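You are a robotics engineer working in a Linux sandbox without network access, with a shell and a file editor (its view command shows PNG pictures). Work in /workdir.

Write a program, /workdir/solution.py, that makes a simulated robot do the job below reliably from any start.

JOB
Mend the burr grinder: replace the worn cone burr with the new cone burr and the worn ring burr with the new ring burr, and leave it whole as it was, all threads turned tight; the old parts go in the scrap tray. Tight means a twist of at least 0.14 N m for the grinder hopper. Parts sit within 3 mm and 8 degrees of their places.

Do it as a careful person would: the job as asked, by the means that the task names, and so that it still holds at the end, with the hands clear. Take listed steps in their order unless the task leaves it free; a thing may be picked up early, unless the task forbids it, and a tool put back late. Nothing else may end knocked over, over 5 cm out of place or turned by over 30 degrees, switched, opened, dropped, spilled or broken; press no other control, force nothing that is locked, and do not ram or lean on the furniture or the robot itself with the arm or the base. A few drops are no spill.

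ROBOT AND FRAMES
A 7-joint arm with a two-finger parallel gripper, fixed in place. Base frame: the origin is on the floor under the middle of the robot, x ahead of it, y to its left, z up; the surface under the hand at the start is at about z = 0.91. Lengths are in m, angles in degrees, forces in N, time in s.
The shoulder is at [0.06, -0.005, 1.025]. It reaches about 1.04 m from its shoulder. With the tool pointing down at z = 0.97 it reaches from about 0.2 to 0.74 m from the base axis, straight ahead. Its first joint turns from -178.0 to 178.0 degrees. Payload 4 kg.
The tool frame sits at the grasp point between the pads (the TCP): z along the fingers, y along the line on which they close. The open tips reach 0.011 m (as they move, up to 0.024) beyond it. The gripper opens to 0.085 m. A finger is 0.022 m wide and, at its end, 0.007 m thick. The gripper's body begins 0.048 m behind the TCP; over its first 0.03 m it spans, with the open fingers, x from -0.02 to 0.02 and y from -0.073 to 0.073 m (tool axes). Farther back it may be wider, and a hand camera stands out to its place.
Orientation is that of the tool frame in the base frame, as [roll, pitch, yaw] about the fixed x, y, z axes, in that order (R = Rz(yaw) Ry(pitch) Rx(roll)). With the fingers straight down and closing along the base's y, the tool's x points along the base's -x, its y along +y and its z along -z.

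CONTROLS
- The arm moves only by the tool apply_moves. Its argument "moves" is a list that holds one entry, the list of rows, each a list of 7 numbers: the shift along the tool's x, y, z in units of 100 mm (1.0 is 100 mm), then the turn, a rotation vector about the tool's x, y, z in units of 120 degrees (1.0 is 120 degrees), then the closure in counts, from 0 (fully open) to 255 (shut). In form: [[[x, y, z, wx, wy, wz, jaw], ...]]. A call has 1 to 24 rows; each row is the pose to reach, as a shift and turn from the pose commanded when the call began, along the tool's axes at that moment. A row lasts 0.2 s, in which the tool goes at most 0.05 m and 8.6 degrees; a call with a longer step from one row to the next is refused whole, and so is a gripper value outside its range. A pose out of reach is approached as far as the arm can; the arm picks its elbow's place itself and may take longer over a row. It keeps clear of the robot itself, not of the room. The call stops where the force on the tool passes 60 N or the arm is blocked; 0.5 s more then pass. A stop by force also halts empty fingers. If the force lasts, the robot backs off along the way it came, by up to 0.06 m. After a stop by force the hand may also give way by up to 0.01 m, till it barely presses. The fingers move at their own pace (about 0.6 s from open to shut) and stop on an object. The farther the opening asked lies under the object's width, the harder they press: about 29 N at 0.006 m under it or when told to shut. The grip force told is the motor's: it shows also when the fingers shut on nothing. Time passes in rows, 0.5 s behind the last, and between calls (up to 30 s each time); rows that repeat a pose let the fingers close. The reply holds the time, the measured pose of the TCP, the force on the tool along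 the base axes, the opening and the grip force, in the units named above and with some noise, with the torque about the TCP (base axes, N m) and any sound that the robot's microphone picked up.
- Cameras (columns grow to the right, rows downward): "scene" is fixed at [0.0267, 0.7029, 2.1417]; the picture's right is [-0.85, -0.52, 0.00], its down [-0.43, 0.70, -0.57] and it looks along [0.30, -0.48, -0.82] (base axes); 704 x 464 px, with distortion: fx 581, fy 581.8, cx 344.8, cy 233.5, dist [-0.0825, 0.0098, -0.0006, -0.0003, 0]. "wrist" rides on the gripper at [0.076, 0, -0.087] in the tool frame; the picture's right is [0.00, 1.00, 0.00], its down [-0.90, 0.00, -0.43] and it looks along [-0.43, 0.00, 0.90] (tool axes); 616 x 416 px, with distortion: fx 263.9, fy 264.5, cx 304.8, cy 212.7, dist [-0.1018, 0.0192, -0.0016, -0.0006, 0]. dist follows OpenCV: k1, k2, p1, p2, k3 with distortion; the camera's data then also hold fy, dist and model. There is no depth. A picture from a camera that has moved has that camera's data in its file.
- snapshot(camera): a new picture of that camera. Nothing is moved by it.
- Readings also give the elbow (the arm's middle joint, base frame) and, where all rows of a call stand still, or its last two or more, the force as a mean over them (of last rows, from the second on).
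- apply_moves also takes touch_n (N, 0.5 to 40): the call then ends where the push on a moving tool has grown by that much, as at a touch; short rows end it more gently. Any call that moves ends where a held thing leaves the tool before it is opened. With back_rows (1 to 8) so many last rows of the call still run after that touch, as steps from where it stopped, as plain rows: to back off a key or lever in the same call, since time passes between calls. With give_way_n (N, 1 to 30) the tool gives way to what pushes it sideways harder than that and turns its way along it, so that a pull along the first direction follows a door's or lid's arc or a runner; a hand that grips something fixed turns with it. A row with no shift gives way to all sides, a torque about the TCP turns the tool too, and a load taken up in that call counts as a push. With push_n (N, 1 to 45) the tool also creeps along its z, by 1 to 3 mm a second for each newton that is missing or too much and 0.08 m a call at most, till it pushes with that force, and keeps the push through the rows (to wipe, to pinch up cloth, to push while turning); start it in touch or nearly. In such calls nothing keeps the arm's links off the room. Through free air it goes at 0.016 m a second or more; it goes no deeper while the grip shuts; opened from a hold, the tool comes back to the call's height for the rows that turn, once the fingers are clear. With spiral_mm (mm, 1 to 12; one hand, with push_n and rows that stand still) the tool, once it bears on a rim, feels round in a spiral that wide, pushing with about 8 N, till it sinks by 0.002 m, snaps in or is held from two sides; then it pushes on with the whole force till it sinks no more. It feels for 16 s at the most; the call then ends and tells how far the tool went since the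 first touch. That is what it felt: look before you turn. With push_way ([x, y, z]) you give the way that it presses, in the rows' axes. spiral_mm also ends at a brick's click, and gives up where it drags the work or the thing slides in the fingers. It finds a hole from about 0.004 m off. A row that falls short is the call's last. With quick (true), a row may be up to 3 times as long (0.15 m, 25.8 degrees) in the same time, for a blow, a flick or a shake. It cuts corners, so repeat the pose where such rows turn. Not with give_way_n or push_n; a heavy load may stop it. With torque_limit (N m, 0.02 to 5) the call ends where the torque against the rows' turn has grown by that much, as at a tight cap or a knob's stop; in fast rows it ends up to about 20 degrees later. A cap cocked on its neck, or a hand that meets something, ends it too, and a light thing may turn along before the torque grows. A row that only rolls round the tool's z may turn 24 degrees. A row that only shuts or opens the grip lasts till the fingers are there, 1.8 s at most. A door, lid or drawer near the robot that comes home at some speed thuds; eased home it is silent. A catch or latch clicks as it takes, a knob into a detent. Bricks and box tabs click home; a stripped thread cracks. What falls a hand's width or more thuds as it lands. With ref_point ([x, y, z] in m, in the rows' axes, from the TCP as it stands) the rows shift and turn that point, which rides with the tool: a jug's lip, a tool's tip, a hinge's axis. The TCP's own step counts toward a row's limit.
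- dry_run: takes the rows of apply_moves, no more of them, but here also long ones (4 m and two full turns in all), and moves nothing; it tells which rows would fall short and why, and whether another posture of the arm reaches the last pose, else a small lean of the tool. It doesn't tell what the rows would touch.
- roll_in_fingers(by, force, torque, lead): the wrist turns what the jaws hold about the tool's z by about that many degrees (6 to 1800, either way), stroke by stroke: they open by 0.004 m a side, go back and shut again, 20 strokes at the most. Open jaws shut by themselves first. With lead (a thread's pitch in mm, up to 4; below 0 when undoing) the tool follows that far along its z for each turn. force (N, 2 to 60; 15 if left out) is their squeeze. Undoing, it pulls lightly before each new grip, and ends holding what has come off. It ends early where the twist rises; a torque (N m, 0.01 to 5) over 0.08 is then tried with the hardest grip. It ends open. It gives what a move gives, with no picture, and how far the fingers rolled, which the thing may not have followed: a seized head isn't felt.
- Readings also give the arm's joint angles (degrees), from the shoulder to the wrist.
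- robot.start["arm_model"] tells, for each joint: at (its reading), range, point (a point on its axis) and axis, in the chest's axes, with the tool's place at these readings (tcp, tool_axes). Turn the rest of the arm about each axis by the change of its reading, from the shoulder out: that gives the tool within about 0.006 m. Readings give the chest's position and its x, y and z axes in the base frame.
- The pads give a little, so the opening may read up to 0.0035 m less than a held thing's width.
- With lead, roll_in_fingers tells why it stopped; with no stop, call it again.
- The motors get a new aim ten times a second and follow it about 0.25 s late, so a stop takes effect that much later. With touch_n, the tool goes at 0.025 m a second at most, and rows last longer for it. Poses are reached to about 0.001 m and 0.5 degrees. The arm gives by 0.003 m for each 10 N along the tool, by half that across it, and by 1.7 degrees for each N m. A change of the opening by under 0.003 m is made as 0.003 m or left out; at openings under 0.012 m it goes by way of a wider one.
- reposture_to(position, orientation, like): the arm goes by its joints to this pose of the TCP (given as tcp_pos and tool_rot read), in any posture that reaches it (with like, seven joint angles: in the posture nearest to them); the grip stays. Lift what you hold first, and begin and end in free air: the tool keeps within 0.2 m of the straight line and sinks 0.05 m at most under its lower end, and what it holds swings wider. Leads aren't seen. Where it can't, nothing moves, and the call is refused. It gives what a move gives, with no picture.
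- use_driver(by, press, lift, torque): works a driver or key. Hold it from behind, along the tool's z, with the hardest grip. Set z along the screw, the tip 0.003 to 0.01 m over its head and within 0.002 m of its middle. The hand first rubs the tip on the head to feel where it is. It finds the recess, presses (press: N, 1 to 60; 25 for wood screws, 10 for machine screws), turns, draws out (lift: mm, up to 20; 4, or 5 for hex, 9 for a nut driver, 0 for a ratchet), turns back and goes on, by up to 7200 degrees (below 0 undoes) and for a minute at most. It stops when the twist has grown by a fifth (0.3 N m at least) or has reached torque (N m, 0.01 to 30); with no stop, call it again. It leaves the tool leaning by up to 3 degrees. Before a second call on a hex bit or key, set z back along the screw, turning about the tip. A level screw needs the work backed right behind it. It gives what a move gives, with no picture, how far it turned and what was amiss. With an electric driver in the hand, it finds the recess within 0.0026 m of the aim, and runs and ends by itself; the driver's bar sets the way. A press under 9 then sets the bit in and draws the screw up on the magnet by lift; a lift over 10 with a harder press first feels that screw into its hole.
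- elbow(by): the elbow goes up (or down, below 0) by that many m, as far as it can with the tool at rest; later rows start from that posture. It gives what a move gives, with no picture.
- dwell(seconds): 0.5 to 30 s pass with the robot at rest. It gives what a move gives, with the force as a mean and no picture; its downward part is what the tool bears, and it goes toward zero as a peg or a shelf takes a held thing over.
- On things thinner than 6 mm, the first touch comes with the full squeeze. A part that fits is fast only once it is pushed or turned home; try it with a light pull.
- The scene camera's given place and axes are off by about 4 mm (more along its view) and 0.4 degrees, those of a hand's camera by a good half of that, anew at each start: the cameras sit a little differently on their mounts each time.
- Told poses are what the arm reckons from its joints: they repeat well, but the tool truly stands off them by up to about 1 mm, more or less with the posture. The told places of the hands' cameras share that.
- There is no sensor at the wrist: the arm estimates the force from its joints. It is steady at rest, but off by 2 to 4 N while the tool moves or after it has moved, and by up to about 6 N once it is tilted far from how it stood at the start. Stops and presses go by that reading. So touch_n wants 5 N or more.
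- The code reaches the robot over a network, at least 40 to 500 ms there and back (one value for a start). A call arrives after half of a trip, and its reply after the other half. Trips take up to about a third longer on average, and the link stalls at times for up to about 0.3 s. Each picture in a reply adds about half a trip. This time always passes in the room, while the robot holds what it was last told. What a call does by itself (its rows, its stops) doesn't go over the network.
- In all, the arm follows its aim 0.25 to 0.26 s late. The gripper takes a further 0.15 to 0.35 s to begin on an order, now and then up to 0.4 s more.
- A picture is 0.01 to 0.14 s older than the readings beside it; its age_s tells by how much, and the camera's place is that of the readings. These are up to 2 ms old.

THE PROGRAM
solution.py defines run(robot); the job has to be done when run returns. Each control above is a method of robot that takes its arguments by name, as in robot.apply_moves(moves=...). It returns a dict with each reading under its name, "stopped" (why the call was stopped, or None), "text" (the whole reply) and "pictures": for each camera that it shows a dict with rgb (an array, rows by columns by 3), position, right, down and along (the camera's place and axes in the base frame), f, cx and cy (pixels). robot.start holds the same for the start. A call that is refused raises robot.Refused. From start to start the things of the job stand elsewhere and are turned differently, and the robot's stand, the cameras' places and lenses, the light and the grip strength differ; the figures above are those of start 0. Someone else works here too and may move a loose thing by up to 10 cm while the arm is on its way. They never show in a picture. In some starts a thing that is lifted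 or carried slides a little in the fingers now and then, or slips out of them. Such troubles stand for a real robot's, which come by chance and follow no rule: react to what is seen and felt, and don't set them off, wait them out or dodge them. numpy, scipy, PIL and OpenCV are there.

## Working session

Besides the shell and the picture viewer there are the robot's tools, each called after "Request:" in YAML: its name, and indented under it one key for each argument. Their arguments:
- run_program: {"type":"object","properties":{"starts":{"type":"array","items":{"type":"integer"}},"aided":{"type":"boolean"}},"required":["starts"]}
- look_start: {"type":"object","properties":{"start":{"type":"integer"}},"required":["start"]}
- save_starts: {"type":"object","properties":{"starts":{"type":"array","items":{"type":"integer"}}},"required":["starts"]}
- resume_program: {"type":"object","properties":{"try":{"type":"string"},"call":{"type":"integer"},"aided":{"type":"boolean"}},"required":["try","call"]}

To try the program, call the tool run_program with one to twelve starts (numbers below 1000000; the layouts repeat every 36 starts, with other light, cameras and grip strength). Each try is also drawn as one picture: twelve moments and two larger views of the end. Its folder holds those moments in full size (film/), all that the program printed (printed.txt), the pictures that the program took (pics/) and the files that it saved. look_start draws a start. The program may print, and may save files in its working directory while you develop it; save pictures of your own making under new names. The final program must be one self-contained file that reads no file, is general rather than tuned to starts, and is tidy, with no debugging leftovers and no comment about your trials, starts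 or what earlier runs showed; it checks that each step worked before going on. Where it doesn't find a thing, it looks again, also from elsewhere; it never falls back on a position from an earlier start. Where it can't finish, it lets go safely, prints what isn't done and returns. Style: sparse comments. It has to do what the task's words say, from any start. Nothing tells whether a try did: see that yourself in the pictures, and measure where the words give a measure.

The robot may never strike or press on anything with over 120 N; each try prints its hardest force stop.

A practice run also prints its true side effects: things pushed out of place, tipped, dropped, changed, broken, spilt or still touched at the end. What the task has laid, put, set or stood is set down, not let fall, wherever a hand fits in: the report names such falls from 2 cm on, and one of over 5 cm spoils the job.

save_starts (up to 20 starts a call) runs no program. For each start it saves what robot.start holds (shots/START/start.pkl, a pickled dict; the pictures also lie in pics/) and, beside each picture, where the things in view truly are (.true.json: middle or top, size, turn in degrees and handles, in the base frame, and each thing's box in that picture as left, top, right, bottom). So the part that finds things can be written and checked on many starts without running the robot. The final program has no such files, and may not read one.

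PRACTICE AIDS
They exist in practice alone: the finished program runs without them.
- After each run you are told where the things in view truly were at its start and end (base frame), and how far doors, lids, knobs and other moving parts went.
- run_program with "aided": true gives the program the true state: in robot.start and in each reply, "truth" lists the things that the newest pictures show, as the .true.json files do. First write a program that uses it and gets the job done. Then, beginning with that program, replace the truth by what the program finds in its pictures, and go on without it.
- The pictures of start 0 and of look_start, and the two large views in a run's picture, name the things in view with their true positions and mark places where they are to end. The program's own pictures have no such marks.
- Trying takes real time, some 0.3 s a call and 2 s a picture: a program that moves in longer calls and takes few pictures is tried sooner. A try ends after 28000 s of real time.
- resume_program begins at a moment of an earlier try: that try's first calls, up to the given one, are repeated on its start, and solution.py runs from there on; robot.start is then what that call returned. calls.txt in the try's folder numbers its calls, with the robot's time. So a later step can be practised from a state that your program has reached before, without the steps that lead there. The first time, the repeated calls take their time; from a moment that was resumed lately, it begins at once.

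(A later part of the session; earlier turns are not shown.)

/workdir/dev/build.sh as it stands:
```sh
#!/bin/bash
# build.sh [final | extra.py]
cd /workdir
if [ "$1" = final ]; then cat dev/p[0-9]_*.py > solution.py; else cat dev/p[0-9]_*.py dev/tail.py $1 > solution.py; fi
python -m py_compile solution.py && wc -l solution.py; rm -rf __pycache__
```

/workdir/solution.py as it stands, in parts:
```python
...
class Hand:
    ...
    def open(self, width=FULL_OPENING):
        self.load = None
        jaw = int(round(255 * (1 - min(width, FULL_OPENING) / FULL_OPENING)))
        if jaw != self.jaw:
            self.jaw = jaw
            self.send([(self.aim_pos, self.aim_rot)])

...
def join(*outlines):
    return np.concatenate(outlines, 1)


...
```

Request:
run_program:
  starts: [312,313,314,315,316,317,318,319,320,321,322,323]
  aided: true

```text
start 312: the program ran to its end; ended at 493 s after 227 calls; force stops 0; side effects: none; picture: runs/048_start312/film.png
truly, at the start (base frame, m): new cone burr middle [0.328, 0.22, 0.932], turned 31.0 degrees; new ring burr middle [0.583, 0.356, 0.923], turned -1.0 degrees; grinder hopper middle [0.5, 0.1, 1.099], turned -90.0 degrees; scrap tray top [0.46, -0.085, 0.914], turned -76.0 degrees; scrap tray middle [0.46, -0.085, 0.924], turned -76.0 degrees; burr grinder middle [0.488, 0.1, 0.994], turned -90.0 degrees; grinder leaflet middle [0.71, 0.087, 1.043], turned -92.0 degrees
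truly, at the end (base frame, m): new cone burr middle [0.5, 0.1, 1.082], turned 90.0 degrees; new ring burr middle [0.5, 0.1, 1.073], turned 87.0 degrees; grinder hopper middle [0.5, 0.1, 1.099], turned -143.0 degrees; worn cone burr middle [0.469, -0.115, 0.936], turned -176.0 degrees; worn ring burr middle [0.453, -0.055, 0.927], turned -169.0 degrees; scrap tray top [0.46, -0.085, 0.914], turned -76.0 degrees; burr grinder middle [0.488, 0.1, 0.994], turned -90.0 degrees; grinder leaflet middle [0.71, 0.087, 1.043], turned -92.0 degrees; scrap tray middle [0.46, -0.085, 0.924], turned -76.0 degrees; spares pad middle [0.43, 0.3, 0.912], turned -90.0 degrees
truly, parts that move: tap spout turns from 0 (shut) to 60 (open) degrees: 0 at the start, 0 to 0 on the way, 0 at the end; tap lever turns from 0 (shut) to 40 (open) degrees: 0 at the start, 0 to 0 on the way, 0 at the end
The grinder is mended.
227 calls

start 313: the program ran to its end; ended at 692 s after 300 calls; force stops 0; side effects: none; picture: runs/048_start313/film.png
truly, at the start (base frame, m): new cone burr middle [0.27, 0.161, 0.932], turned 62.0 degrees; new ring burr middle [0.431, 0.195, 0.927], turned 35.0 degrees; grinder hopper middle [0.45, 0.05, 1.099], turned -90.0 degrees; worn cone burr middle [0.45, 0.05, 1.082], turned -90.0 degrees; scrap tray top [0.417, -0.156, 0.914], turned -92.0 degrees; burr grinder middle [0.438, 0.05, 0.994], turned -90.0 degrees; scrap tray middle [0.417, -0.156, 0.924], turned -92.0 degrees; spares pad middle [0.403, 0.233, 0.912], turned -94.0 degrees; grinder leaflet middle [0.651, 0.068, 1.043], turned -94.0 degrees
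truly, at the end (base frame, m): new cone burr middle [0.45, 0.05, 1.082], turned 30.0 degrees; new ring burr middle [0.45, 0.05, 1.073], turned 88.0 degrees; grinder hopper middle [0.45, 0.05, 1.099], turned -147.0 degrees; worn cone burr middle [0.414, -0.187, 0.936], turned -8.0 degrees; worn ring burr middle [0.418, -0.126, 0.927], turned 161.0 degrees; scrap tray top [0.417, -0.156, 0.914], turned -92.0 degrees; burr grinder middle [0.437, 0.05, 0.994], turned -90.0 degrees; grinder leaflet middle [0.651, 0.068, 1.043], turned -94.0 degrees; spares pad middle [0.403, 0.233, 0.912], turned -94.0 degrees; scrap tray middle [0.417, -0.156, 0.924], turned -92.0 degrees
truly, parts that move: tap spout turns from 0 (shut) to 60 (open) degrees: 0 at the start, 0 to 0 on the way, 0 at the end; tap lever turns from 0 (shut) to 40 (open) degrees: 0 at the start, 0 to 0 on the way, 0 at the end
The grinder is mended.
300 calls !! Mishap in take: the new cone burr is no longer where it was seen|!! Mishap in take: the new cone burr is no longer where it was seen

start 314: the program ran to its end; ended at 649 s after 288 calls; force stops 0; side effects: none; picture: runs/048_start314/film.png
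truly, at the start (base frame, m): new cone burr middle [0.514, 0.244, 0.936], turned 138.0 degrees; new ring burr middle [0.344, 0.026, 0.923], turned -26.0 degrees; grinder hopper middle [0.55, 0.05, 1.099], turned -90.0 degrees; scrap tray top [0.526, -0.147, 0.914], turned -98.0 degrees; burr grinder middle [0.538, 0.05, 0.994], turned -90.0 degrees; scrap tray middle [0.526, -0.147, 0.924], turned -98.0 degrees; spares pad middle [0.569, 0.203, 0.912], turned -101.0 degrees; grinder leaflet middle [0.769, -0.042, 1.043], turned -91.0 degrees
truly, at the end (base frame, m): new cone burr middle [0.55, 0.05, 1.082], turned 91.0 degrees; new ring burr middle [0.55, 0.05, 1.073], turned -92.0 degrees; grinder hopper middle [0.55, 0.05, 1.099], turned -148.0 degrees; worn cone burr middle [0.52, -0.179, 0.936], turned 159.0 degrees; worn ring burr middle [0.53, -0.118, 0.927], turned 166.0 degrees; scrap tray top [0.526, -0.147, 0.914], turned -98.0 degrees; burr grinder middle [0.538, 0.05, 0.994], turned -90.0 degrees; grinder leaflet middle [0.769, -0.042, 1.043], turned -91.0 degrees; spares pad middle [0.569, 0.203, 0.912], turned -101.0 degrees; scrap tray middle [0.526, -0.147, 0.924], turned -98.0 degrees
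truly, parts that move: tap lever turns from 0 (shut) to 40 (open) degrees: 0 at the start, 0 to 0 on the way, 0 at the end; tap spout turns from 0 (shut) to 60 (open) degrees: 0 at the start, 0 to 0 on the way, 0 at the end
The grinder is mended.
288 calls !! Mishap in take: the new ring burr is no longer where it was seen

start 315: the program ran to its end; ended at 569 s after 229 calls; force stops 0; side effects: none; picture: runs/048_start315/film.png
truly, at the start (base frame, m): new cone burr middle [0.244, 0.181, 0.932], turned -29.0 degrees; new ring burr middle [0.527, 0.341, 0.923], turned -139.0 degrees; grinder hopper middle [0.45, 0.1, 1.099], turned -90.0 degrees; scrap tray top [0.415, -0.083, 0.914], turned -70.0 degrees; scrap tray middle [0.415, -0.083, 0.924], turned -70.0 degrees; burr grinder middle [0.438, 0.1, 0.994], turned -90.0 degrees; grinder leaflet middle [0.657, 0.042, 1.043], turned -86.0 degrees
truly, at the end (base frame, m): new cone burr middle [0.45, 0.1, 1.082], turned 30.0 degrees; new ring burr middle [0.45, 0.1, 1.073], turned -89.0 degrees; grinder hopper middle [0.45, 0.1, 1.099], turned -151.0 degrees; worn cone burr middle [0.405, -0.054, 0.936], turned -169.0 degrees; worn ring burr middle [0.427, -0.112, 0.927], turned 3.0 degrees; scrap tray top [0.415, -0.083, 0.914], turned -70.0 degrees; burr grinder middle [0.437, 0.1, 0.994], turned -90.0 degrees; grinder leaflet middle [0.657, 0.042, 1.043], turned -86.0 degrees; scrap tray middle [0.415, -0.083, 0.924], turned -70.0 degrees; spares pad middle [0.38, 0.3, 0.912], turned -90.0 degrees
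truly, parts that move: tap lever turns from 0 (shut) to 40 (open) degrees: 0 at the start, 0 to 0 on the way, 0 at the end
The grinder is mended.
229 calls

start 316: the program ran to its end; ended at 591 s after 261 calls; force stops 0; side effects: none; picture: runs/048_start316/film.png
truly, at the start (base frame, m): new cone burr middle [0.304, 0.078, 0.932], turned 50.0 degrees; new ring burr middle [0.263, 0.27, 0.923], turned 180.0 degrees; grinder hopper middle [0.45, 0.0, 1.099], turned -90.0 degrees; scrap tray top [0.438, -0.18, 0.914], turned -72.0 degrees; burr grinder middle [0.438, 0.0, 0.994], turned -90.0 degrees; spares pad middle [0.38, 0.2, 0.912], turned -90.0 degrees; scrap tray middle [0.438, -0.18, 0.924], turned -72.0 degrees; grinder leaflet middle [0.658, -0.025, 1.043], turned -87.0 degrees
truly, at the end (base frame, m): new cone burr middle [0.45, 0.0, 1.082], turned 90.0 degrees; new ring burr middle [0.45, 0.0, 1.073], turned 88.0 degrees; grinder hopper middle [0.45, 0.0, 1.099], turned -147.0 degrees; worn cone burr middle [0.447, -0.208, 0.936], turned -158.0 degrees; worn ring burr middle [0.428, -0.15, 0.927], turned -152.0 degrees; scrap tray top [0.438, -0.18, 0.914], turned -72.0 degrees; burr grinder middle [0.438, 0.0, 0.994], turned -90.0 degrees; grinder leaflet middle [0.658, -0.025, 1.043], turned -87.0 degrees; scrap tray middle [0.438, -0.18, 0.924], turned -72.0 degrees; spares pad middle [0.38, 0.2, 0.912], turned -90.0 degrees
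The grinder is mended.
261 calls !! Mishap in take: the new cone burr is no longer where it was seen

start 317: the program ran to its end; ended at 506 s after 226 calls; force stops 0; side effects: none; picture: runs/048_start317/film.png
truly, at the start (base frame, m): new cone burr middle [0.495, 0.232, 0.932], turned -17.0 degrees; new ring burr middle [0.267, 0.107, 0.923], turned -134.0 degrees; grinder hopper middle [0.45, 0.099, 1.099], turned -72.0 degrees; worn cone burr middle [0.45, 0.099, 1.082], turned -90.0 degrees; worn ring burr middle [0.45, 0.099, 1.073], turned -90.0 degrees; scrap tray top [0.414, -0.077, 0.914], turned -110.0 degrees; burr grinder middle [0.438, 0.1, 0.994], turned -90.0 degrees; grinder leaflet middle [0.643, 0.077, 1.043], turned -93.0 degrees; scrap tray middle [0.414, -0.077, 0.924], turned -110.0 degrees; spares pad middle [0.38, 0.3, 0.912], turned -90.0 degrees
truly, at the end (base frame, m): new cone burr middle [0.451, 0.1, 1.082], turned 30.0 degrees; new ring burr middle [0.45, 0.099, 1.073], turned -92.0 degrees; grinder hopper middle [0.45, 0.099, 1.099], turned -128.0 degrees; worn cone burr middle [0.425, -0.046, 0.936], turned 152.0 degrees; worn ring burr middle [0.403, -0.104, 0.927], turned 163.0 degrees; scrap tray top [0.414, -0.077, 0.914], turned -110.0 degrees; burr grinder middle [0.438, 0.1, 0.994], turned -90.0 degrees; grinder leaflet middle [0.643, 0.077, 1.043], turned -93.0 degrees; scrap tray middle [0.414, -0.077, 0.924], turned -110.0 degrees; spares pad middle [0.38, 0.3, 0.912], turned -90.0 degrees
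truly, parts that move: sink unit cupboard door turns from 0 (shut) to 94 (open) degrees: 0 at the start, 0 to 0 on the way, 0 at the end
The grinder is mended.
226 calls

start 318: the program ran to its end; ended at 532 s after 230 calls; force stops 0; side effects: none; picture: runs/048_start318/film.png
truly, at the start (base frame, m): new cone burr middle [0.493, 0.329, 0.932], turned -87.0 degrees; new ring burr middle [0.309, 0.153, 0.923], turned -131.0 degrees; grinder hopper middle [0.45, 0.05, 1.099], turned -90.0 degrees; worn cone burr middle [0.45, 0.05, 1.082], turned -90.0 degrees; worn ring burr middle [0.45, 0.05, 1.073], turned -90.0 degrees; scrap tray top [0.392, -0.118, 0.914], turned -85.0 degrees; burr grinder middle [0.438, 0.05, 0.994], turned -90.0 degrees; grinder leaflet middle [0.669, 0.072, 1.043], turned -85.0 degrees; spares pad middle [0.38, 0.25, 0.912], turned -90.0 degrees; scrap tray middle [0.392, -0.118, 0.924], turned -85.0 degrees
truly, at the end (base frame, m): new cone burr middle [0.45, 0.05, 1.082], turned -30.0 degrees; new ring burr middle [0.45, 0.05, 1.073], turned -91.0 degrees; grinder hopper middle [0.45, 0.05, 1.099], turned -154.0 degrees; worn cone burr middle [0.39, -0.088, 0.936], turned -175.0 degrees; worn ring burr middle [0.396, -0.149, 0.927], turned 176.0 degrees; scrap tray top [0.392, -0.118, 0.914], turned -85.0 degrees; burr grinder middle [0.437, 0.05, 0.994], turned -90.0 degrees; grinder leaflet middle [0.669, 0.072, 1.043], turned -85.0 degrees; scrap tray middle [0.392, -0.118, 0.924], turned -85.0 degrees; spares pad middle [0.38, 0.25, 0.912], turned -90.0 degrees
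truly, parts that move: tap spout turns from 0 (shut) to 60 (open) degrees: 0 at the start, 0 to 0 on the way, 0 at the end; tap lever turns from 0 (shut) to 40 (open) degrees: 0 at the start, 0 to 0 on the way, 0 at the end
The grinder is mended.
230 calls

start 319: the program ran to its end; ended at 593 s after 240 calls; force stops 0; side effects: none; picture: runs/048_start319/film.png
truly, at the start (base frame, m): new cone burr middle [0.502, 0.244, 0.932], turned -127.0 degrees; new ring burr middle [0.515, 0.329, 0.923], turned 64.0 degrees; grinder hopper middle [0.45, 0.05, 1.099], turned -90.0 degrees; worn cone burr middle [0.45, 0.05, 1.082], turned -90.0 degrees; worn ring burr middle [0.45, 0.05, 1.073], turned -90.0 degrees; scrap tray top [0.461, -0.164, 0.914], turned -87.0 degrees; burr grinder middle [0.438, 0.05, 0.994], turned -90.0 degrees; grinder leaflet middle [0.66, -0.046, 1.043], turned -94.0 degrees; spares pad middle [0.38, 0.25, 0.912], turned -90.0 degrees; scrap tray middle [0.461, -0.164, 0.924], turned -87.0 degrees
truly, at the end (base frame, m): new cone burr middle [0.45, 0.05, 1.082], turned -90.0 degrees; new ring burr middle [0.45, 0.05, 1.073], turned 90.0 degrees; grinder hopper middle [0.45, 0.05, 1.099], turned -147.0 degrees; worn cone burr middle [0.464, -0.195, 0.936], turned -6.0 degrees; worn ring burr middle [0.46, -0.133, 0.927], turned -179.0 degrees; scrap tray top [0.461, -0.164, 0.914], turned -87.0 degrees; burr grinder middle [0.438, 0.05, 0.994], turned -90.0 degrees; grinder leaflet middle [0.66, -0.046, 1.043], turned -94.0 degrees; scrap tray middle [0.461, -0.164, 0.924], turned -87.0 degrees; spares pad middle [0.38, 0.25, 0.912], turned -90.0 degrees
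truly, parts that move: tap spout turns from 0 (shut) to 60 (open) degrees: 0 at the start, 0 to 0 on the way, 0 at the end; tap lever turns from 0 (shut) to 40 (open) degrees: 0 at the start, 0 to 0 on the way, 0 at the end
The grinder is mended.
240 calls

start 320: the program ran to its end; ended at 567 s after 256 calls; force stops 0; side effects: none; picture: runs/048_start320/film.png
truly, at the start (base frame, m): new cone burr middle [0.689, -0.254, 0.932], turned -158.0 degrees; new ring burr middle [0.461, -0.095, 0.926], turned -2.0 degrees; grinder hopper middle [0.46, -0.318, 1.099], turned -135.0 degrees; scrap tray top [0.306, -0.455, 0.914], turned -142.0 degrees; spares pad middle [0.552, -0.127, 0.912], turned -135.0 degrees; burr grinder middle [0.451, -0.309, 0.994], turned -135.0 degrees
truly, at the end (base frame, m): new cone burr middle [0.459, -0.318, 1.082], turned -135.0 degrees; new ring burr middle [0.46, -0.318, 1.073], turned 44.0 degrees; grinder hopper middle [0.46, -0.318, 1.099], turned 162.0 degrees; worn cone burr middle [0.331, -0.437, 0.936], turned 127.0 degrees; worn ring burr middle [0.283, -0.476, 0.927], turned -40.0 degrees; scrap tray top [0.306, -0.455, 0.914], turned -142.0 degrees; burr grinder middle [0.451, -0.309, 0.994], turned -135.0 degrees; grinder leaflet middle [0.553, -0.515, 1.043], turned -142.0 degrees; scrap tray middle [0.306, -0.455, 0.924], turned -142.0 degrees; spares pad middle [0.552, -0.127, 0.912], turned -135.0 degrees
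The grinder is mended.
256 calls

start 321: the program ran to its end; ended at 551 s after 242 calls; force stops 0; side effects: none; picture: runs/048_start321/film.png
truly, at the start (base frame, m): new cone burr middle [0.285, 0.157, 0.932], turned -168.0 degrees; new ring burr middle [0.578, 0.173, 0.923], turned 121.0 degrees; grinder hopper middle [0.5, 0.0, 1.099], turned -90.0 degrees; scrap tray top [0.523, -0.169, 0.914], turned -84.0 degrees; burr grinder middle [0.488, 0.0, 0.994], turned -90.0 degrees; spares pad middle [0.43, 0.2, 0.912], turned -90.0 degrees; scrap tray middle [0.523, -0.169, 0.924], turned -84.0 degrees; grinder leaflet middle [0.731, -0.058, 1.043], turned -91.0 degrees
truly, at the end (base frame, m): new cone burr middle [0.5, 0.0, 1.082], turned -150.0 degrees; new ring burr middle [0.5, 0.0, 1.073], turned 90.0 degrees; grinder hopper middle [0.5, 0.0, 1.099], turned -148.0 degrees; worn cone burr middle [0.519, -0.136, 0.936], turned -147.0 degrees; worn ring burr middle [0.526, -0.198, 0.927], turned -13.0 degrees; scrap tray top [0.523, -0.169, 0.914], turned -84.0 degrees; burr grinder middle [0.487, 0.0, 0.994], turned -90.0 degrees; grinder leaflet middle [0.731, -0.058, 1.043], turned -91.0 degrees; scrap tray middle [0.523, -0.169, 0.924], turned -84.0 degrees; spares pad middle [0.43, 0.2, 0.912], turned -90.0 degrees
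truly, parts that move: tap lever turns from 0 (shut) to 40 (open) degrees: 0 at the start, 0 to 0 on the way, 0 at the end
The grinder is mended.
242 calls

start 322: the program ran to its end; ended at 839 s after 352 calls; force stops 0; side effects: none; picture: runs/048_start322/film.png
truly, at the start (base frame, m): new cone burr middle [0.291, -0.011, 0.932], turned -136.0 degrees; new ring burr middle [0.416, 0.194, 0.927], turned -58.0 degrees; grinder hopper middle [0.5, -0.05, 1.099], turned -90.0 degrees; scrap tray top [0.502, -0.289, 0.914], turned -114.0 degrees; burr grinder middle [0.488, -0.05, 0.994], turned -90.0 degrees; spares pad middle [0.471, 0.167, 0.912], turned -92.0 degrees; scrap tray middle [0.502, -0.289, 0.924], turned -114.0 degrees; grinder leaflet middle [0.71, -0.046, 1.043], turned -92.0 degrees
truly, at the end (base frame, m): new cone burr middle [0.5, -0.05, 1.082], turned -152.0 degrees; new ring burr middle [0.5, -0.05, 1.073], turned 87.0 degrees; grinder hopper middle [0.5, -0.05, 1.099], turned -81.0 degrees; worn cone burr middle [0.489, -0.321, 0.936], turned -17.0 degrees; worn ring burr middle [0.515, -0.26, 0.927], turned -143.0 degrees; scrap tray top [0.502, -0.289, 0.914], turned -114.0 degrees; burr grinder middle [0.488, -0.05, 0.994], turned -90.0 degrees; grinder leaflet middle [0.71, -0.046, 1.043], turned -92.0 degrees; spares pad middle [0.471, 0.167, 0.912], turned -92.0 degrees; scrap tray middle [0.502, -0.289, 0.924], turned -114.0 degrees
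The grinder is mended.
352 calls !! Mishap in cross: a part slipped out of the fingers|!! Mishap in cross: a part slipped out of the fingers

start 323: the program ran to its end; ended at 719 s after 273 calls; force stops 0; side effects: none; picture: runs/048_start323/film.png
truly, at the start (base frame, m): new cone burr middle [0.596, -0.191, 0.932], turned 66.0 degrees; new ring burr middle [0.476, -0.273, 0.926], turned -72.0 degrees; grinder hopper middle [0.389, -0.389, 1.099], turned -135.0 degrees; scrap tray top [0.199, -0.523, 0.914], turned -118.0 degrees; spares pad middle [0.433, -0.209, 0.912], turned -116.0 degrees
truly, at the end (base frame, m): new cone burr middle [0.389, -0.389, 1.082], turned 105.0 degrees; new ring burr middle [0.389, -0.389, 1.073], turned -137.0 degrees; grinder hopper middle [0.389, -0.389, 1.099], turned 163.0 degrees; worn cone burr middle [0.185, -0.551, 0.936], turned 158.0 degrees; worn ring burr middle [0.214, -0.496, 0.927], turned 142.0 degrees; scrap tray top [0.199, -0.523, 0.914], turned -118.0 degrees; burr grinder middle [0.38, -0.38, 0.994], turned -135.0 degrees; grinder leaflet middle [0.533, -0.519, 1.043], turned -140.0 degrees; spares pad middle [0.433, -0.209, 0.912], turned -116.0 degrees; scrap tray middle [0.199, -0.523, 0.924], turned -118.0 degrees
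truly, parts that move: tap spout turns from 0 (shut) to 60 (open) degrees: 0 at the start, 0 to 0 on the way, 0 at the end; tap lever turns from 0 (shut) to 40 (open) degrees: 0 at the start, 0 to 0 on the way, 0 at the end
The grinder is mended.
273 calls
```

```bash
cd /workdir && python - <<'E'
import glob,re
for f in sorted(glob.glob('runs/048*/trace.txt')):
    out=[]
    for l in open(f):
        if 'roll_in_fingers' in l:
            m=re.search(r'\} (.*)\[([-\d., ]+)\] ([-\d.]+)',l); t=m[1].strip()
            out.append(m[3].split('.')[0]+('OFF' if 'come off' in t else 'HARD' if 'too hard' in t else 'TORQUE' if 'torque asked' in t else t[:20]))
    print(f[5:17],' '.join(out))
E
mkdir -p dev/bak6 && cp dev/p?_*.py dev/bak6/ && dev/build.sh final && grep -nE "truth|pickle|open\(['\"]|_say|import time" solution.py; grep -n "print(" solution.py; md5sum solution.py
```

```text
048_start312 -240 -240 -200OFF 240 240 41TORQUE
048_start313 -240 -240 -160OFF 240 240 72TORQUE
048_start314 -240 -240 -170OFF 240 240 60TORQUE
048_start315 -240 -240 -160OFF 240 240 61TORQUE
048_start316 -240 -240 -160OFF 240 240 60TORQUE
048_start317 -240 -240 -160OFF 240 240 41TORQUE
048_start318 -240 -240 -160OFF 240 240 61TORQUE
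048_start319 -240 -240 -210OFF 240 240 61TORQUE
048_start320 -240 -240 -170OFF 240 240 61TORQUE
048_start321 -240 -240 -200OFF 240 240 69TORQUE
048_start322 -240 -240 -200OFF 240 240 207TORQUE
048_start323 -240 -240 -170OFF 240 240 61TORQUE
1903 solution.py
1733:            print(f"The {part.name} fell into the tray, where the fingers cannot get at it.")
1900:            print(f"Could not withdraw: {error}.")
1901:        print(f"Stopped because {trouble}. Not done: {'; '.join(name for name, _ in steps)}.")
1903:        print("The grinder is mended.")
f3509b3d81bc9138f96860180cd14ed6  solution.py
```

Request:
run_program:
  starts: [112,113,114,115,116,117,118,119,120,121,122,123]

```text
start 112: the program ran to its end; ended at 622 s after 278 calls; force stops 0; side effects: none; picture: runs/049_start112/film.png
truly, at the start (base frame, m): new cone burr middle [0.576, 0.251, 0.932], turned -96.0 degrees; new ring burr middle [0.245, 0.192, 0.923], turned -78.0 degrees; grinder hopper middle [0.45, 0.05, 1.099], turned -90.0 degrees; scrap tray top [0.404, -0.176, 0.914], turned -83.0 degrees; burr grinder middle [0.438, 0.05, 0.994], turned -90.0 degrees; spares pad middle [0.38, 0.25, 0.912], turned -90.0 degrees; scrap tray middle [0.404, -0.176, 0.924], turned -83.0 degrees; grinder leaflet middle [0.66, -0.025, 1.043], turned -85.0 degrees
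truly, at the end (base frame, m): new cone burr middle [0.45, 0.05, 1.082], turned -150.0 degrees; new ring burr middle [0.451, 0.05, 1.073], turned -90.0 degrees; grinder hopper middle [0.45, 0.05, 1.099], turned -151.0 degrees; worn cone burr middle [0.402, -0.144, 0.936], turned -3.0 degrees; worn ring burr middle [0.407, -0.205, 0.927], turned -11.0 degrees; scrap tray top [0.404, -0.177, 0.914], turned -83.0 degrees; burr grinder middle [0.438, 0.05, 0.994], turned -90.0 degrees; grinder leaflet middle [0.66, -0.025, 1.043], turned -85.0 degrees; spares pad middle [0.38, 0.25, 0.912], turned -90.0 degrees; scrap tray middle [0.404, -0.177, 0.924], turned -83.0 degrees
truly, parts that move: tap lever turns from 0 (shut) to 40 (open) degrees: 0 at the start, 0 to 0 on the way, 0 at the end; tap spout turns from 0 (shut) to 60 (open) degrees: 0 at the start, 0 to 0 on the way, 0 at the end
The grinder is mended.

start 113: the program ran to its end; ended at 602 s after 249 calls; force stops 0; side effects: none; picture: runs/049_start113/film.png
truly, at the start (base frame, m): new cone burr middle [0.584, 0.17, 0.932], turned -156.0 degrees; new ring burr middle [0.681, 0.254, 0.923], turned -118.0 degrees; grinder hopper middle [0.6, 0.05, 1.099], turned -90.0 degrees; scrap tray top [0.503, -0.149, 0.914], turned -105.0 degrees; burr grinder middle [0.588, 0.05, 0.994], turned -90.0 degrees; scrap tray middle [0.503, -0.149, 0.924], turned -105.0 degrees; spares pad middle [0.53, 0.25, 0.912], turned -90.0 degrees
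truly, at the end (base frame, m): new cone burr middle [0.6, 0.05, 1.082], turned 150.0 degrees; new ring burr middle [0.6, 0.05, 1.073], turned -91.0 degrees; grinder hopper middle [0.6, 0.05, 1.099], turned -144.0 degrees; worn cone burr middle [0.495, -0.179, 0.936], turned 158.0 degrees; worn ring burr middle [0.511, -0.12, 0.927], turned 145.0 degrees; scrap tray top [0.503, -0.149, 0.914], turned -105.0 degrees; burr grinder middle [0.588, 0.05, 0.994], turned -90.0 degrees; grinder leaflet middle [0.81, -0.032, 1.043], turned -87.0 degrees; spares pad middle [0.53, 0.25, 0.912], turned -90.0 degrees; scrap tray middle [0.503, -0.149, 0.924], turned -105.0 degrees
The grinder is mended.

start 114: the program ran to its end; ended at 575 s after 230 calls; force stops 0; side effects: none; picture: runs/049_start114/film.png
truly, at the start (base frame, m): new cone burr middle [0.106, 0.382, 0.932], turned 170.0 degrees; new ring burr middle [0.073, 0.627, 0.923], turned -159.0 degrees; grinder hopper middle [0.318, 0.46, 1.099], turned -45.0 degrees; scrap tray top [0.428, 0.338, 0.914], turned -58.0 degrees; scrap tray middle [0.428, 0.338, 0.924], turned -58.0 degrees; burr grinder middle [0.309, 0.451, 0.994], turned -45.0 degrees
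truly, at the end (base frame, m): new cone burr middle [0.318, 0.459, 1.082], turned -165.0 degrees; new ring burr middle [0.318, 0.459, 1.073], turned 135.0 degrees; grinder hopper middle [0.318, 0.46, 1.099], turned -99.0 degrees; worn cone burr middle [0.413, 0.365, 0.936], turned -179.0 degrees; worn ring burr middle [0.447, 0.313, 0.927], turned 34.0 degrees; scrap tray top [0.428, 0.338, 0.914], turned -58.0 degrees; burr grinder middle [0.309, 0.451, 0.994], turned -45.0 degrees; grinder leaflet middle [0.447, 0.63, 1.043], turned -45.0 degrees; scrap tray middle [0.428, 0.338, 0.924], turned -58.0 degrees; spares pad middle [0.127, 0.552, 0.912], turned -45.0 degrees
truly, parts that move: tap spout turns from 0 (shut) to 60 (open) degrees: 0 at the start, 0 to 0 on the way, 0 at the end; tap lever turns from 0 (shut) to 40 (open) degrees: 0 at the start, 0 to 0 on the way, 0 at the end
The grinder is mended.

start 115: the program ran to its end; ended at 614 s after 255 calls; force stops 0; side effects: none; picture: runs/049_start115/film.png
truly, at the start (base frame, m): new cone burr middle [0.292, 0.247, 0.935], turned 108.0 degrees; new ring burr middle [0.469, 0.334, 0.923], turned -35.0 degrees; grinder hopper middle [0.45, 0.1, 1.099], turned -90.0 degrees; scrap tray top [0.439, -0.111, 0.914], turned -88.0 degrees; scrap tray middle [0.439, -0.111, 0.924], turned -88.0 degrees; burr grinder middle [0.438, 0.1, 0.994], turned -90.0 degrees; grinder leaflet middle [0.649, 0.155, 1.043], turned -86.0 degrees
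truly, at the end (base frame, m): new cone burr middle [0.45, 0.1, 1.082], turned 151.0 degrees; new ring burr middle [0.45, 0.1, 1.073], turned -91.0 degrees; grinder hopper middle [0.45, 0.1, 1.099], turned -149.0 degrees; worn cone burr middle [0.435, -0.081, 0.936], turned 168.0 degrees; worn ring burr middle [0.439, -0.143, 0.927], turned -1.0 degrees; scrap tray top [0.439, -0.111, 0.914], turned -88.0 degrees; burr grinder middle [0.438, 0.1, 0.994], turned -90.0 degrees; grinder leaflet middle [0.649, 0.155, 1.043], turned -86.0 degrees; scrap tray middle [0.439, -0.111, 0.924], turned -88.0 degrees; spares pad middle [0.308, 0.301, 0.912], turned -127.0 degrees
truly, parts that move: tap lever turns from 0 (shut) to 40 (open) degrees: 0 at the start, 0 to 0 on the way, 0 at the end; tap spout turns from 0 (shut) to 60 (open) degrees: 0 at the start, 0 to 0 on the way, 0 at the end
The grinder is mended.

start 116: the program ran to its end; ended at 1193 s after 528 calls; force stops 0; side effects: none; picture: runs/049_start116/film.png
truly, at the start (base frame, m): new cone burr middle [0.634, -0.205, 0.932], turned -27.0 degrees; new ring burr middle [0.275, -0.042, 0.923], turned -152.0 degrees; grinder hopper middle [0.354, -0.283, 1.099], turned -135.0 degrees; worn cone burr middle [0.354, -0.283, 1.082], turned -135.0 degrees; worn ring burr middle [0.354, -0.283, 1.073], turned -135.0 degrees; scrap tray top [0.148, -0.332, 0.914], turned -144.0 degrees; spares pad middle [0.445, -0.092, 0.912], turned -135.0 degrees; burr grinder middle [0.345, -0.274, 0.994], turned -135.0 degrees; grinder leaflet middle [0.476, -0.429, 1.043], turned -135.0 degrees; scrap tray middle [0.148, -0.332, 0.924], turned -144.0 degrees
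truly, at the end (base frame, m): new cone burr middle [0.634, -0.205, 0.932], turned -27.0 degrees; new ring burr middle [0.275, -0.042, 0.923], turned -152.0 degrees; grinder hopper middle [0.198, -0.521, 0.949], turned -46.0 degrees; worn cone burr middle [0.246, -0.438, 0.932], turned -121.0 degrees; worn ring burr middle [0.125, -0.354, 0.927], turned 176.0 degrees; scrap tray top [0.148, -0.332, 0.914], turned -144.0 degrees; burr grinder middle [0.345, -0.274, 0.994], turned -135.0 degrees; grinder leaflet middle [0.479, -0.433, 1.043], turned -135.0 degrees; scrap tray middle [0.148, -0.332, 0.924], turned -144.0 degrees
truly, parts that move: tap spout turns from 0 (shut) to 60 (open) degrees: 0 at the start, 0 to 0 on the way, 0 at the end; tap lever turns from 0 (shut) to 40 (open) degrees: 0 at the start, 0 to 0 on the way, 0 at the end
Stopped because the tray is no longer where it was seen. Not done: put the worn cone burr in the tray; look at the empty seat; fit the new cone burr; look at the seat with the cone burr; fit the new ring burr; screw on the hopper.

start 117: the program ran to its end; ended at 497 s after 218 calls; force stops 0; side effects: none; picture: runs/049_start117/film.png
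truly, at the start (base frame, m): new cone burr middle [0.468, -0.282, 0.932], turned 80.0 degrees; new ring burr middle [0.273, -0.164, 0.923], turned 165.0 degrees; grinder hopper middle [0.283, -0.354, 1.099], turned -135.0 degrees; scrap tray top [0.165, -0.471, 0.914], turned -133.0 degrees; spares pad middle [0.375, -0.163, 0.912], turned -135.0 degrees; burr grinder middle [0.274, -0.345, 0.994], turned -135.0 degrees
truly, at the end (base frame, m): new cone burr middle [0.283, -0.353, 1.082], turned 105.0 degrees; new ring burr middle [0.283, -0.354, 1.073], turned -136.0 degrees; grinder hopper middle [0.283, -0.354, 1.099], turned 166.0 degrees; worn cone burr middle [0.186, -0.449, 0.936], turned 171.0 degrees; worn ring burr middle [0.144, -0.495, 0.927], turned -36.0 degrees; scrap tray top [0.165, -0.471, 0.914], turned -133.0 degrees; burr grinder middle [0.274, -0.345, 0.994], turned -135.0 degrees; grinder leaflet middle [0.333, -0.573, 1.043], turned -138.0 degrees; scrap tray middle [0.165, -0.471, 0.924], turned -133.0 degrees; spares pad middle [0.375, -0.163, 0.912], turned -135.0 degrees
truly, parts that move: tap spout turns from 0 (shut) to 60 (open) degrees: 0 at the start, 0 to 0 on the way, 0 at the end
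The grinder is mended.

start 118: the program ran to its end; ended at 567 s after 229 calls; force stops 0; side effects: none; picture: runs/049_start118/film.png
truly, at the start (base frame, m): new cone burr middle [0.464, 0.237, 0.936], turned -145.0 degrees; new ring burr middle [0.608, 0.24, 0.923], turned -13.0 degrees; grinder hopper middle [0.55, 0.1, 1.099], turned -90.0 degrees; scrap tray top [0.538, -0.059, 0.914], turned -96.0 degrees; burr grinder middle [0.538, 0.1, 0.994], turned -90.0 degrees; scrap tray middle [0.538, -0.059, 0.924], turned -96.0 degrees; spares pad middle [0.462, 0.259, 0.912], turned -118.0 degrees; grinder leaflet middle [0.78, 0.073, 1.043], turned -91.0 degrees
truly, at the end (base frame, m): new cone burr middle [0.55, 0.1, 1.082], turned -90.0 degrees; new ring burr middle [0.55, 0.1, 1.073], turned -90.0 degrees; grinder hopper middle [0.55, 0.1, 1.099], turned -150.0 degrees; worn cone burr middle [0.542, -0.029, 0.936], turned 136.0 degrees; worn ring burr middle [0.536, -0.091, 0.927], turned -32.0 degrees; scrap tray top [0.538, -0.059, 0.914], turned -96.0 degrees; burr grinder middle [0.537, 0.1, 0.994], turned -90.0 degrees; grinder leaflet middle [0.78, 0.073, 1.043], turned -91.0 degrees; scrap tray middle [0.538, -0.059, 0.924], turned -96.0 degrees; spares pad middle [0.462, 0.259, 0.912], turned -118.0 degrees
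The grinder is mended.

start 119: the program ran to its end; ended at 941 s after 401 calls; force stops 0; side effects: none; picture: runs/049_start119/film.png
truly, at the start (base frame, m): new cone burr middle [0.497, -0.333, 0.932], turned 21.0 degrees; new ring burr middle [0.344, -0.147, 0.927], turned -6.0 degrees; grinder hopper middle [0.354, -0.354, 1.099], turned -135.0 degrees; worn cone burr middle [0.354, -0.354, 1.082], turned -135.0 degrees; worn ring burr middle [0.354, -0.354, 1.073], turned -135.0 degrees; scrap tray top [0.228, -0.47, 0.914], turned -126.0 degrees; spares pad middle [0.387, -0.177, 0.912], turned -134.0 degrees; burr grinder middle [0.345, -0.345, 0.994], turned -135.0 degrees; tap spout middle [0.922, -0.068, 1.182], turned to 0.0 degrees (shut 0.0, open 60.0)
truly, at the end (base frame, m): new cone burr middle [0.353, -0.354, 1.082], turned 165.0 degrees; new ring burr middle [0.354, -0.353, 1.073], turned 45.0 degrees; grinder hopper middle [0.354, -0.354, 1.099], turned 170.0 degrees; worn cone burr middle [0.246, -0.446, 0.936], turned 150.0 degrees; worn ring burr middle [0.209, -0.496, 0.927], turned 142.0 degrees; scrap tray top [0.228, -0.47, 0.914], turned -126.0 degrees; burr grinder middle [0.345, -0.345, 0.994], turned -135.0 degrees; grinder leaflet middle [0.405, -0.595, 1.043], turned -134.0 degrees; scrap tray middle [0.228, -0.47, 0.924], turned -126.0 degrees; spares pad middle [0.387, -0.178, 0.912], turned -134.0 degrees
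truly, parts that move: tap spout turns from 0 (shut) to 60 (open) degrees: 0 at the start, 0 to 0 on the way, 0 at the end; sink unit cupboard door turns from 0 (shut) to 94 (open) degrees: 0 at the start, 0 to 0 on the way, 0 at the end; tap lever turns from 0 (shut) to 40 (open) degrees: 0 at the start, 0 to 0 on the way, 0 at the end
The grinder is mended.

start 120: the program ran to its end; ended at 588 s after 238 calls; force stops 0; side effects: none; picture: runs/049_start120/film.png
truly, at the start (base frame, m): new cone burr middle [0.564, 0.108, 0.936], turned -70.0 degrees; new ring burr middle [0.603, 0.23, 0.923], turned -33.0 degrees; grinder hopper middle [0.55, -0.05, 1.099], turned -90.0 degrees; scrap tray top [0.46, -0.224, 0.914], turned -79.0 degrees; burr grinder middle [0.538, -0.05, 0.994], turned -90.0 degrees; spares pad middle [0.527, 0.147, 0.912], turned -114.0 degrees; scrap tray middle [0.46, -0.224, 0.924], turned -79.0 degrees; grinder leaflet middle [0.772, -0.035, 1.043], turned -94.0 degrees
truly, at the end (base frame, m): new cone burr middle [0.55, -0.05, 1.082], turned -30.0 degrees; new ring burr middle [0.55, -0.05, 1.073], turned -91.0 degrees; grinder hopper middle [0.55, -0.05, 1.099], turned -152.0 degrees; worn cone burr middle [0.468, -0.255, 0.936], turned -152.0 degrees; worn ring burr middle [0.455, -0.194, 0.927], turned -166.0 degrees; scrap tray top [0.46, -0.224, 0.914], turned -79.0 degrees; burr grinder middle [0.537, -0.05, 0.994], turned -90.0 degrees; grinder leaflet middle [0.772, -0.035, 1.043], turned -94.0 degrees; scrap tray middle [0.46, -0.224, 0.924], turned -79.0 degrees; spares pad middle [0.527, 0.147, 0.912], turned -114.0 degrees
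truly, parts that move: tap spout turns from 0 (shut) to 60 (open) degrees: 0 at the start, 0 to 0 on the way, 0 at the end; tap lever turns from 0 (shut) to 40 (open) degrees: 0 at the start, 0 to 0 on the way, 0 at the end
The grinder is mended.

start 121: the program ran to its end; ended at 566 s after 258 calls; force stops 0; side effects: none; picture: runs/049_start121/film.png
truly, at the start (base frame, m): new cone burr middle [0.547, 0.219, 0.932], turned 137.0 degrees; new ring burr middle [0.355, 0.198, 0.927], turned 56.0 degrees; grinder hopper middle [0.5, 0.0, 1.099], turned -90.0 degrees; scrap tray top [0.481, -0.239, 0.914], turned -114.0 degrees; burr grinder middle [0.488, 0.0, 0.994], turned -90.0 degrees; spares pad middle [0.368, 0.196, 0.912], turned -75.0 degrees; grinder leaflet middle [0.693, 0.016, 1.043], turned -94.0 degrees; scrap tray middle [0.481, -0.239, 0.924], turned -114.0 degrees
truly, at the end (base frame, m): new cone burr middle [0.5, 0.0, 1.082], turned -150.0 degrees; new ring burr middle [0.5, 0.0, 1.073], turned 87.0 degrees; grinder hopper middle [0.5, 0.0, 1.099], turned -146.0 degrees; worn cone burr middle [0.469, -0.267, 0.936], turned -23.0 degrees; worn ring burr middle [0.494, -0.212, 0.927], turned -16.0 degrees; scrap tray top [0.481, -0.239, 0.914], turned -114.0 degrees; burr grinder middle [0.487, 0.0, 0.994], turned -90.0 degrees; grinder leaflet middle [0.693, 0.016, 1.043], turned -94.0 degrees; scrap tray middle [0.481, -0.239, 0.924], turned -114.0 degrees; spares pad middle [0.369, 0.195, 0.912], turned -75.0 degrees
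truly, parts that move: tap spout turns from 0 (shut) to 60 (open) degrees: 0 at the start, 0 to 0 on the way, 0 at the end; tap lever turns from 0 (shut) to 40 (open) degrees: 0 at the start, 0 to 0 on the way, 0 at the end
The grinder is mended.

start 122: the program ran to its end; ended at 577 s after 240 calls; force stops 0; side effects: none; picture: runs/049_start122/film.png
truly, at the start (base frame, m): new cone burr middle [0.515, 0.241, 0.932], turned -74.0 degrees; new ring burr middle [0.575, 0.329, 0.923], turned -76.0 degrees; grinder hopper middle [0.45, 0.1, 1.099], turned -90.0 degrees; worn cone burr middle [0.45, 0.1, 1.082], turned -90.0 degrees; scrap tray top [0.467, -0.113, 0.914], turned -112.0 degrees; scrap tray middle [0.467, -0.113, 0.924], turned -112.0 degrees; burr grinder middle [0.438, 0.1, 0.994], turned -90.0 degrees; grinder leaflet middle [0.683, 0.046, 1.043], turned -90.0 degrees
truly, at the end (base frame, m): new cone burr middle [0.45, 0.1, 1.082], turned -30.0 degrees; new ring burr middle [0.45, 0.1, 1.073], turned -89.0 degrees; grinder hopper middle [0.45, 0.1, 1.099], turned -153.0 degrees; worn cone burr middle [0.48, -0.085, 0.936], turned 148.0 degrees; worn ring burr middle [0.458, -0.143, 0.927], turned 140.0 degrees; scrap tray top [0.467, -0.113, 0.914], turned -112.0 degrees; burr grinder middle [0.437, 0.1, 0.994], turned -90.0 degrees; grinder leaflet middle [0.683, 0.046, 1.043], turned -90.0 degrees; scrap tray middle [0.467, -0.113, 0.924], turned -112.0 degrees; spares pad middle [0.38, 0.3, 0.912], turned -90.0 degrees
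truly, parts that move: tap lever turns from 0 (shut) to 40 (open) degrees: 0 at the start, 0 to 0 on the way, 0 at the end
The grinder is mended.

start 123: the program ran to its end; ended at 578 s after 244 calls; force stops 0; side effects: none; picture: runs/049_start123/film.png
truly, at the start (base frame, m): new cone burr middle [0.297, 0.366, 0.932], turned -167.0 degrees; new ring burr middle [0.222, 0.275, 0.923], turned 50.0 degrees; grinder hopper middle [0.424, 0.354, 1.099], turned -45.0 degrees; scrap tray top [0.455, 0.151, 0.914], turned -36.0 degrees; scrap tray middle [0.455, 0.151, 0.924], turned -36.0 degrees; burr grinder middle [0.415, 0.345, 0.994], turned -45.0 degrees; grinder leaflet middle [0.552, 0.504, 1.043], turned -42.0 degrees
truly, at the end (base frame, m): new cone burr middle [0.424, 0.353, 1.082], turned 16.0 degrees; new ring burr middle [0.425, 0.353, 1.073], turned 134.0 degrees; grinder hopper middle [0.424, 0.353, 1.099], turned 78.0 degrees; worn cone burr middle [0.432, 0.17, 0.936], turned 60.0 degrees; worn ring burr middle [0.481, 0.133, 0.927], turned 53.0 degrees; scrap tray top [0.455, 0.151, 0.914], turned -36.0 degrees; burr grinder middle [0.415, 0.345, 0.994], turned -45.0 degrees; grinder leaflet middle [0.552, 0.504, 1.043], turned -42.0 degrees; scrap tray middle [0.455, 0.151, 0.924], turned -36.0 degrees; spares pad middle [0.233, 0.445, 0.912], turned -45.0 degrees
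The grinder is mended.
```

View /workdir/runs/049_start116/film.png

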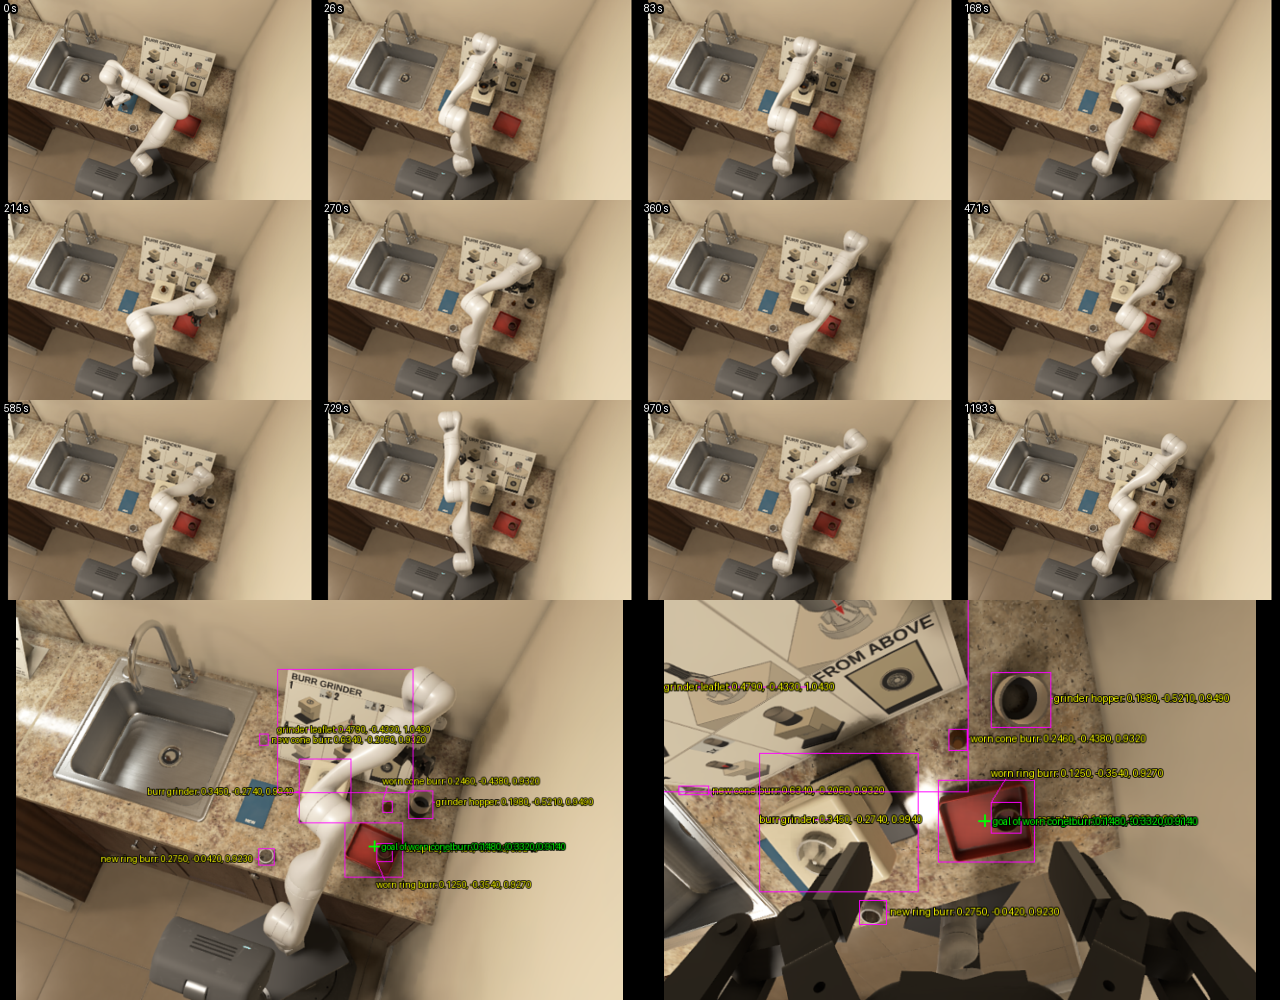

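```bash
cd /workdir && awk '{printf "%s:%s:%s ", $1,$2,substr($4,1,2)}' runs/049_start116/calls.txt | cut -c1-3000; echo; ls runs/049_start116/pics/*.png | wc -l; cat runs/049_start116/pics/$(ls runs/049_start116/pics | grep wrist.json | sed -n 20p)
```

```text
1:1.2:ap 2:2.3:ap 3:10.5:re 4:11.4:ap 5:11.5:sn 6:15.6:ap 7:15.8:sn 8:19.0:ap 9:19.2:sn 10:22.4:ap 11:22.5:sn 12:25.7:ap 13:25.9:sn 14:31.4:ap 15:32.4:ap 16:32.6:sn 17:35.9:ap 18:36.1:sn 19:39.4:ap 20:39.6:sn 21:42.7:ap 22:42.9:sn 23:57.5:ap 24:57.7:sn 25:60.9:ap 26:61.1:sn 27:64.3:ap 28:64.5:sn 29:67.7:ap 30:67.8:sn 31:82.8:ap 32:85.8:ap 33:86.7:ap 34:113.6:ro 35:114.9:ap 36:117.2:ap 37:143.5:ro 38:144.8:ap 39:147.1:ap 40:148.0:ap 41:148.9:ap 42:149.7:ap 43:159.1:ro 44:159.3:dr 45:160.8:ap 46:165.9:ap 47:168.1:ap 48:169.6:ap 49:172.3:ap 50:173.5:ap 51:174.8:ap 52:176.1:ap 53:178.0:ap 54:181.4:ap 55:181.6:sn 56:184.9:ap 57:185.1:sn 58:188.2:ap 59:188.4:sn 60:191.6:ap 61:191.7:sn 62:193.2:dr 63:194.5:ap 64:199.4:ap 65:200.2:ap 66:201.3:ap 67:202.8:ap 68:204.6:ap 69:206.2:ap 70:208.7:ap 71:213.6:ap 72:216.8:ap 73:217.0:sn 74:220.4:ap 75:221.7:ap 76:223.0:ap 77:223.4:dr 78:224.7:ap 79:226.6:ap 80:229.2:ap 81:230.1:ap 82:231.7:ap 83:233.2:ap 84:234.5:ap 85:237.0:ap 86:241.9:ap 87:244.6:ap 88:244.7:sn 89:245.7:ap 90:245.9:dr 91:248.1:ap 92:251.2:ap 93:252.7:ap 94:255.2:ap 95:256.5:ap 96:257.8:ap 97:259.9:ap 98:261.4:ap 99:265.9:ap 100:267.2:ap 101:267.3:sn 102:270.5:ap 103:270.6:sn 104:273.8:ap 105:274.0:sn 106:277.1:ap 107:277.4:sn 108:290.0:ap 109:293.3:ap 110:293.5:sn 111:296.6:ap 112:296.8:sn 113:300.0:ap 114:300.1:sn 115:303.4:ap 116:303.6:sn 117:307.0:ap 118:307.2:sn 119:310.7:ap 120:310.9:sn 121:314.1:ap 122:314.3:sn 123:317.4:ap 124:317.6:sn 125:321.5:ap 126:321.6:sn 127:324.9:ap 128:325.1:sn 129:328.2:ap 130:328.4:sn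 131:331.6:ap 132:331.7:sn 133:335.2:ap 134:335.4:sn 135:338.5:ap 136:338.7:sn 137:341.9:ap 138:342.0:sn 139:345.3:ap 140:345.4:sn 141:350.4:ap 142:350.6:sn 143:353.7:ap 144:353.9:sn 145:357.0:ap 146:357.2:sn 147:360.4:ap 148:360.5:sn 149:362.5:ap 150:363.6:ap 151:364.9:ap 152:365.1:sn 153:368.2:ap 154:368.4:sn 155:371.6:ap 156:371.8:sn 157:375.1:ap 158:375.3:sn 159:392.7:dr 160:394.1:ap 161:398.4:ap 162:399.7:ap 163:402.8:ap 164:403.0:sn 165:404.9:ap 166:406.2:ap 167:407.6:ap 168:410.6:ap 169:415.5:ap 170:418.2:ap 171:418.4:sn 172:419.3:ap 173:419.7:dr 174:421.9:ap 175:424.9:ap 176:426.6:ap 177:429.3:ap 178:430.6:ap 179:431.9:ap 180:433.9:ap 181:435.6:ap 182:439.9:ap 183:441.2:ap 184:441.4:sn 185:444.5:ap 186:444.7:sn 187:447.8:ap 188:448.0:sn 189:451.3:ap 190:451.4:sn 191:470.6:dr 192:472.2:ap 193:476.8:ap 194:478.0:ap 195:481.1:ap 196:481.3:sn 197:483.1:ap 198:484.6:ap 199:485.9:ap 200:488.8:ap 201:493.8:ap 202:496.9:ap 203:497.0:sn 204:498.0:ap 205:498.3:dr 206:500.6:ap 207:503.8:ap 208:505.2:ap 209:507.8:ap 210:509.1:ap 211:510.4:ap 212:512.4:ap 213:514.1:ap 214:518.7:ap 215:519.9:ap 216:520.1:sn 217:523.2:ap 218:523.4:sn 219:526.6:ap 220:526.8:sn 221:529.9:ap 222:530.1:sn 223:548.4:dr 224:549.9:ap 225:554.3:ap 226:555.6:ap 227:558.7:ap 228:558.8:sn 229:560.6:ap 230:562.1:ap 231:563.5:ap 232:566.4:ap 233:571.3:ap 234:574.4:ap 235:574.5:sn 236:575.5:ap 237:575.8:dr 238:577.9:ap 239:581.1:ap 240:582.6:ap 241:585.1:ap 242:586.4:

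159
{"position": [0.2748, -0.368, 1.191], "right": [0.9271, -0.3748, 0.0015], "down": [-0.3389, -0.8366, 0.4304], "along": [-0.16, -0.3996, -0.9026], "f": 263.9, "cx": 304.8, "cy": 212.7, "fy": 264.5, "dist": [-0.1018, 0.0192, -0.0016, -0.0006, 0], "model": "radial", "age_s": 0.096}
```

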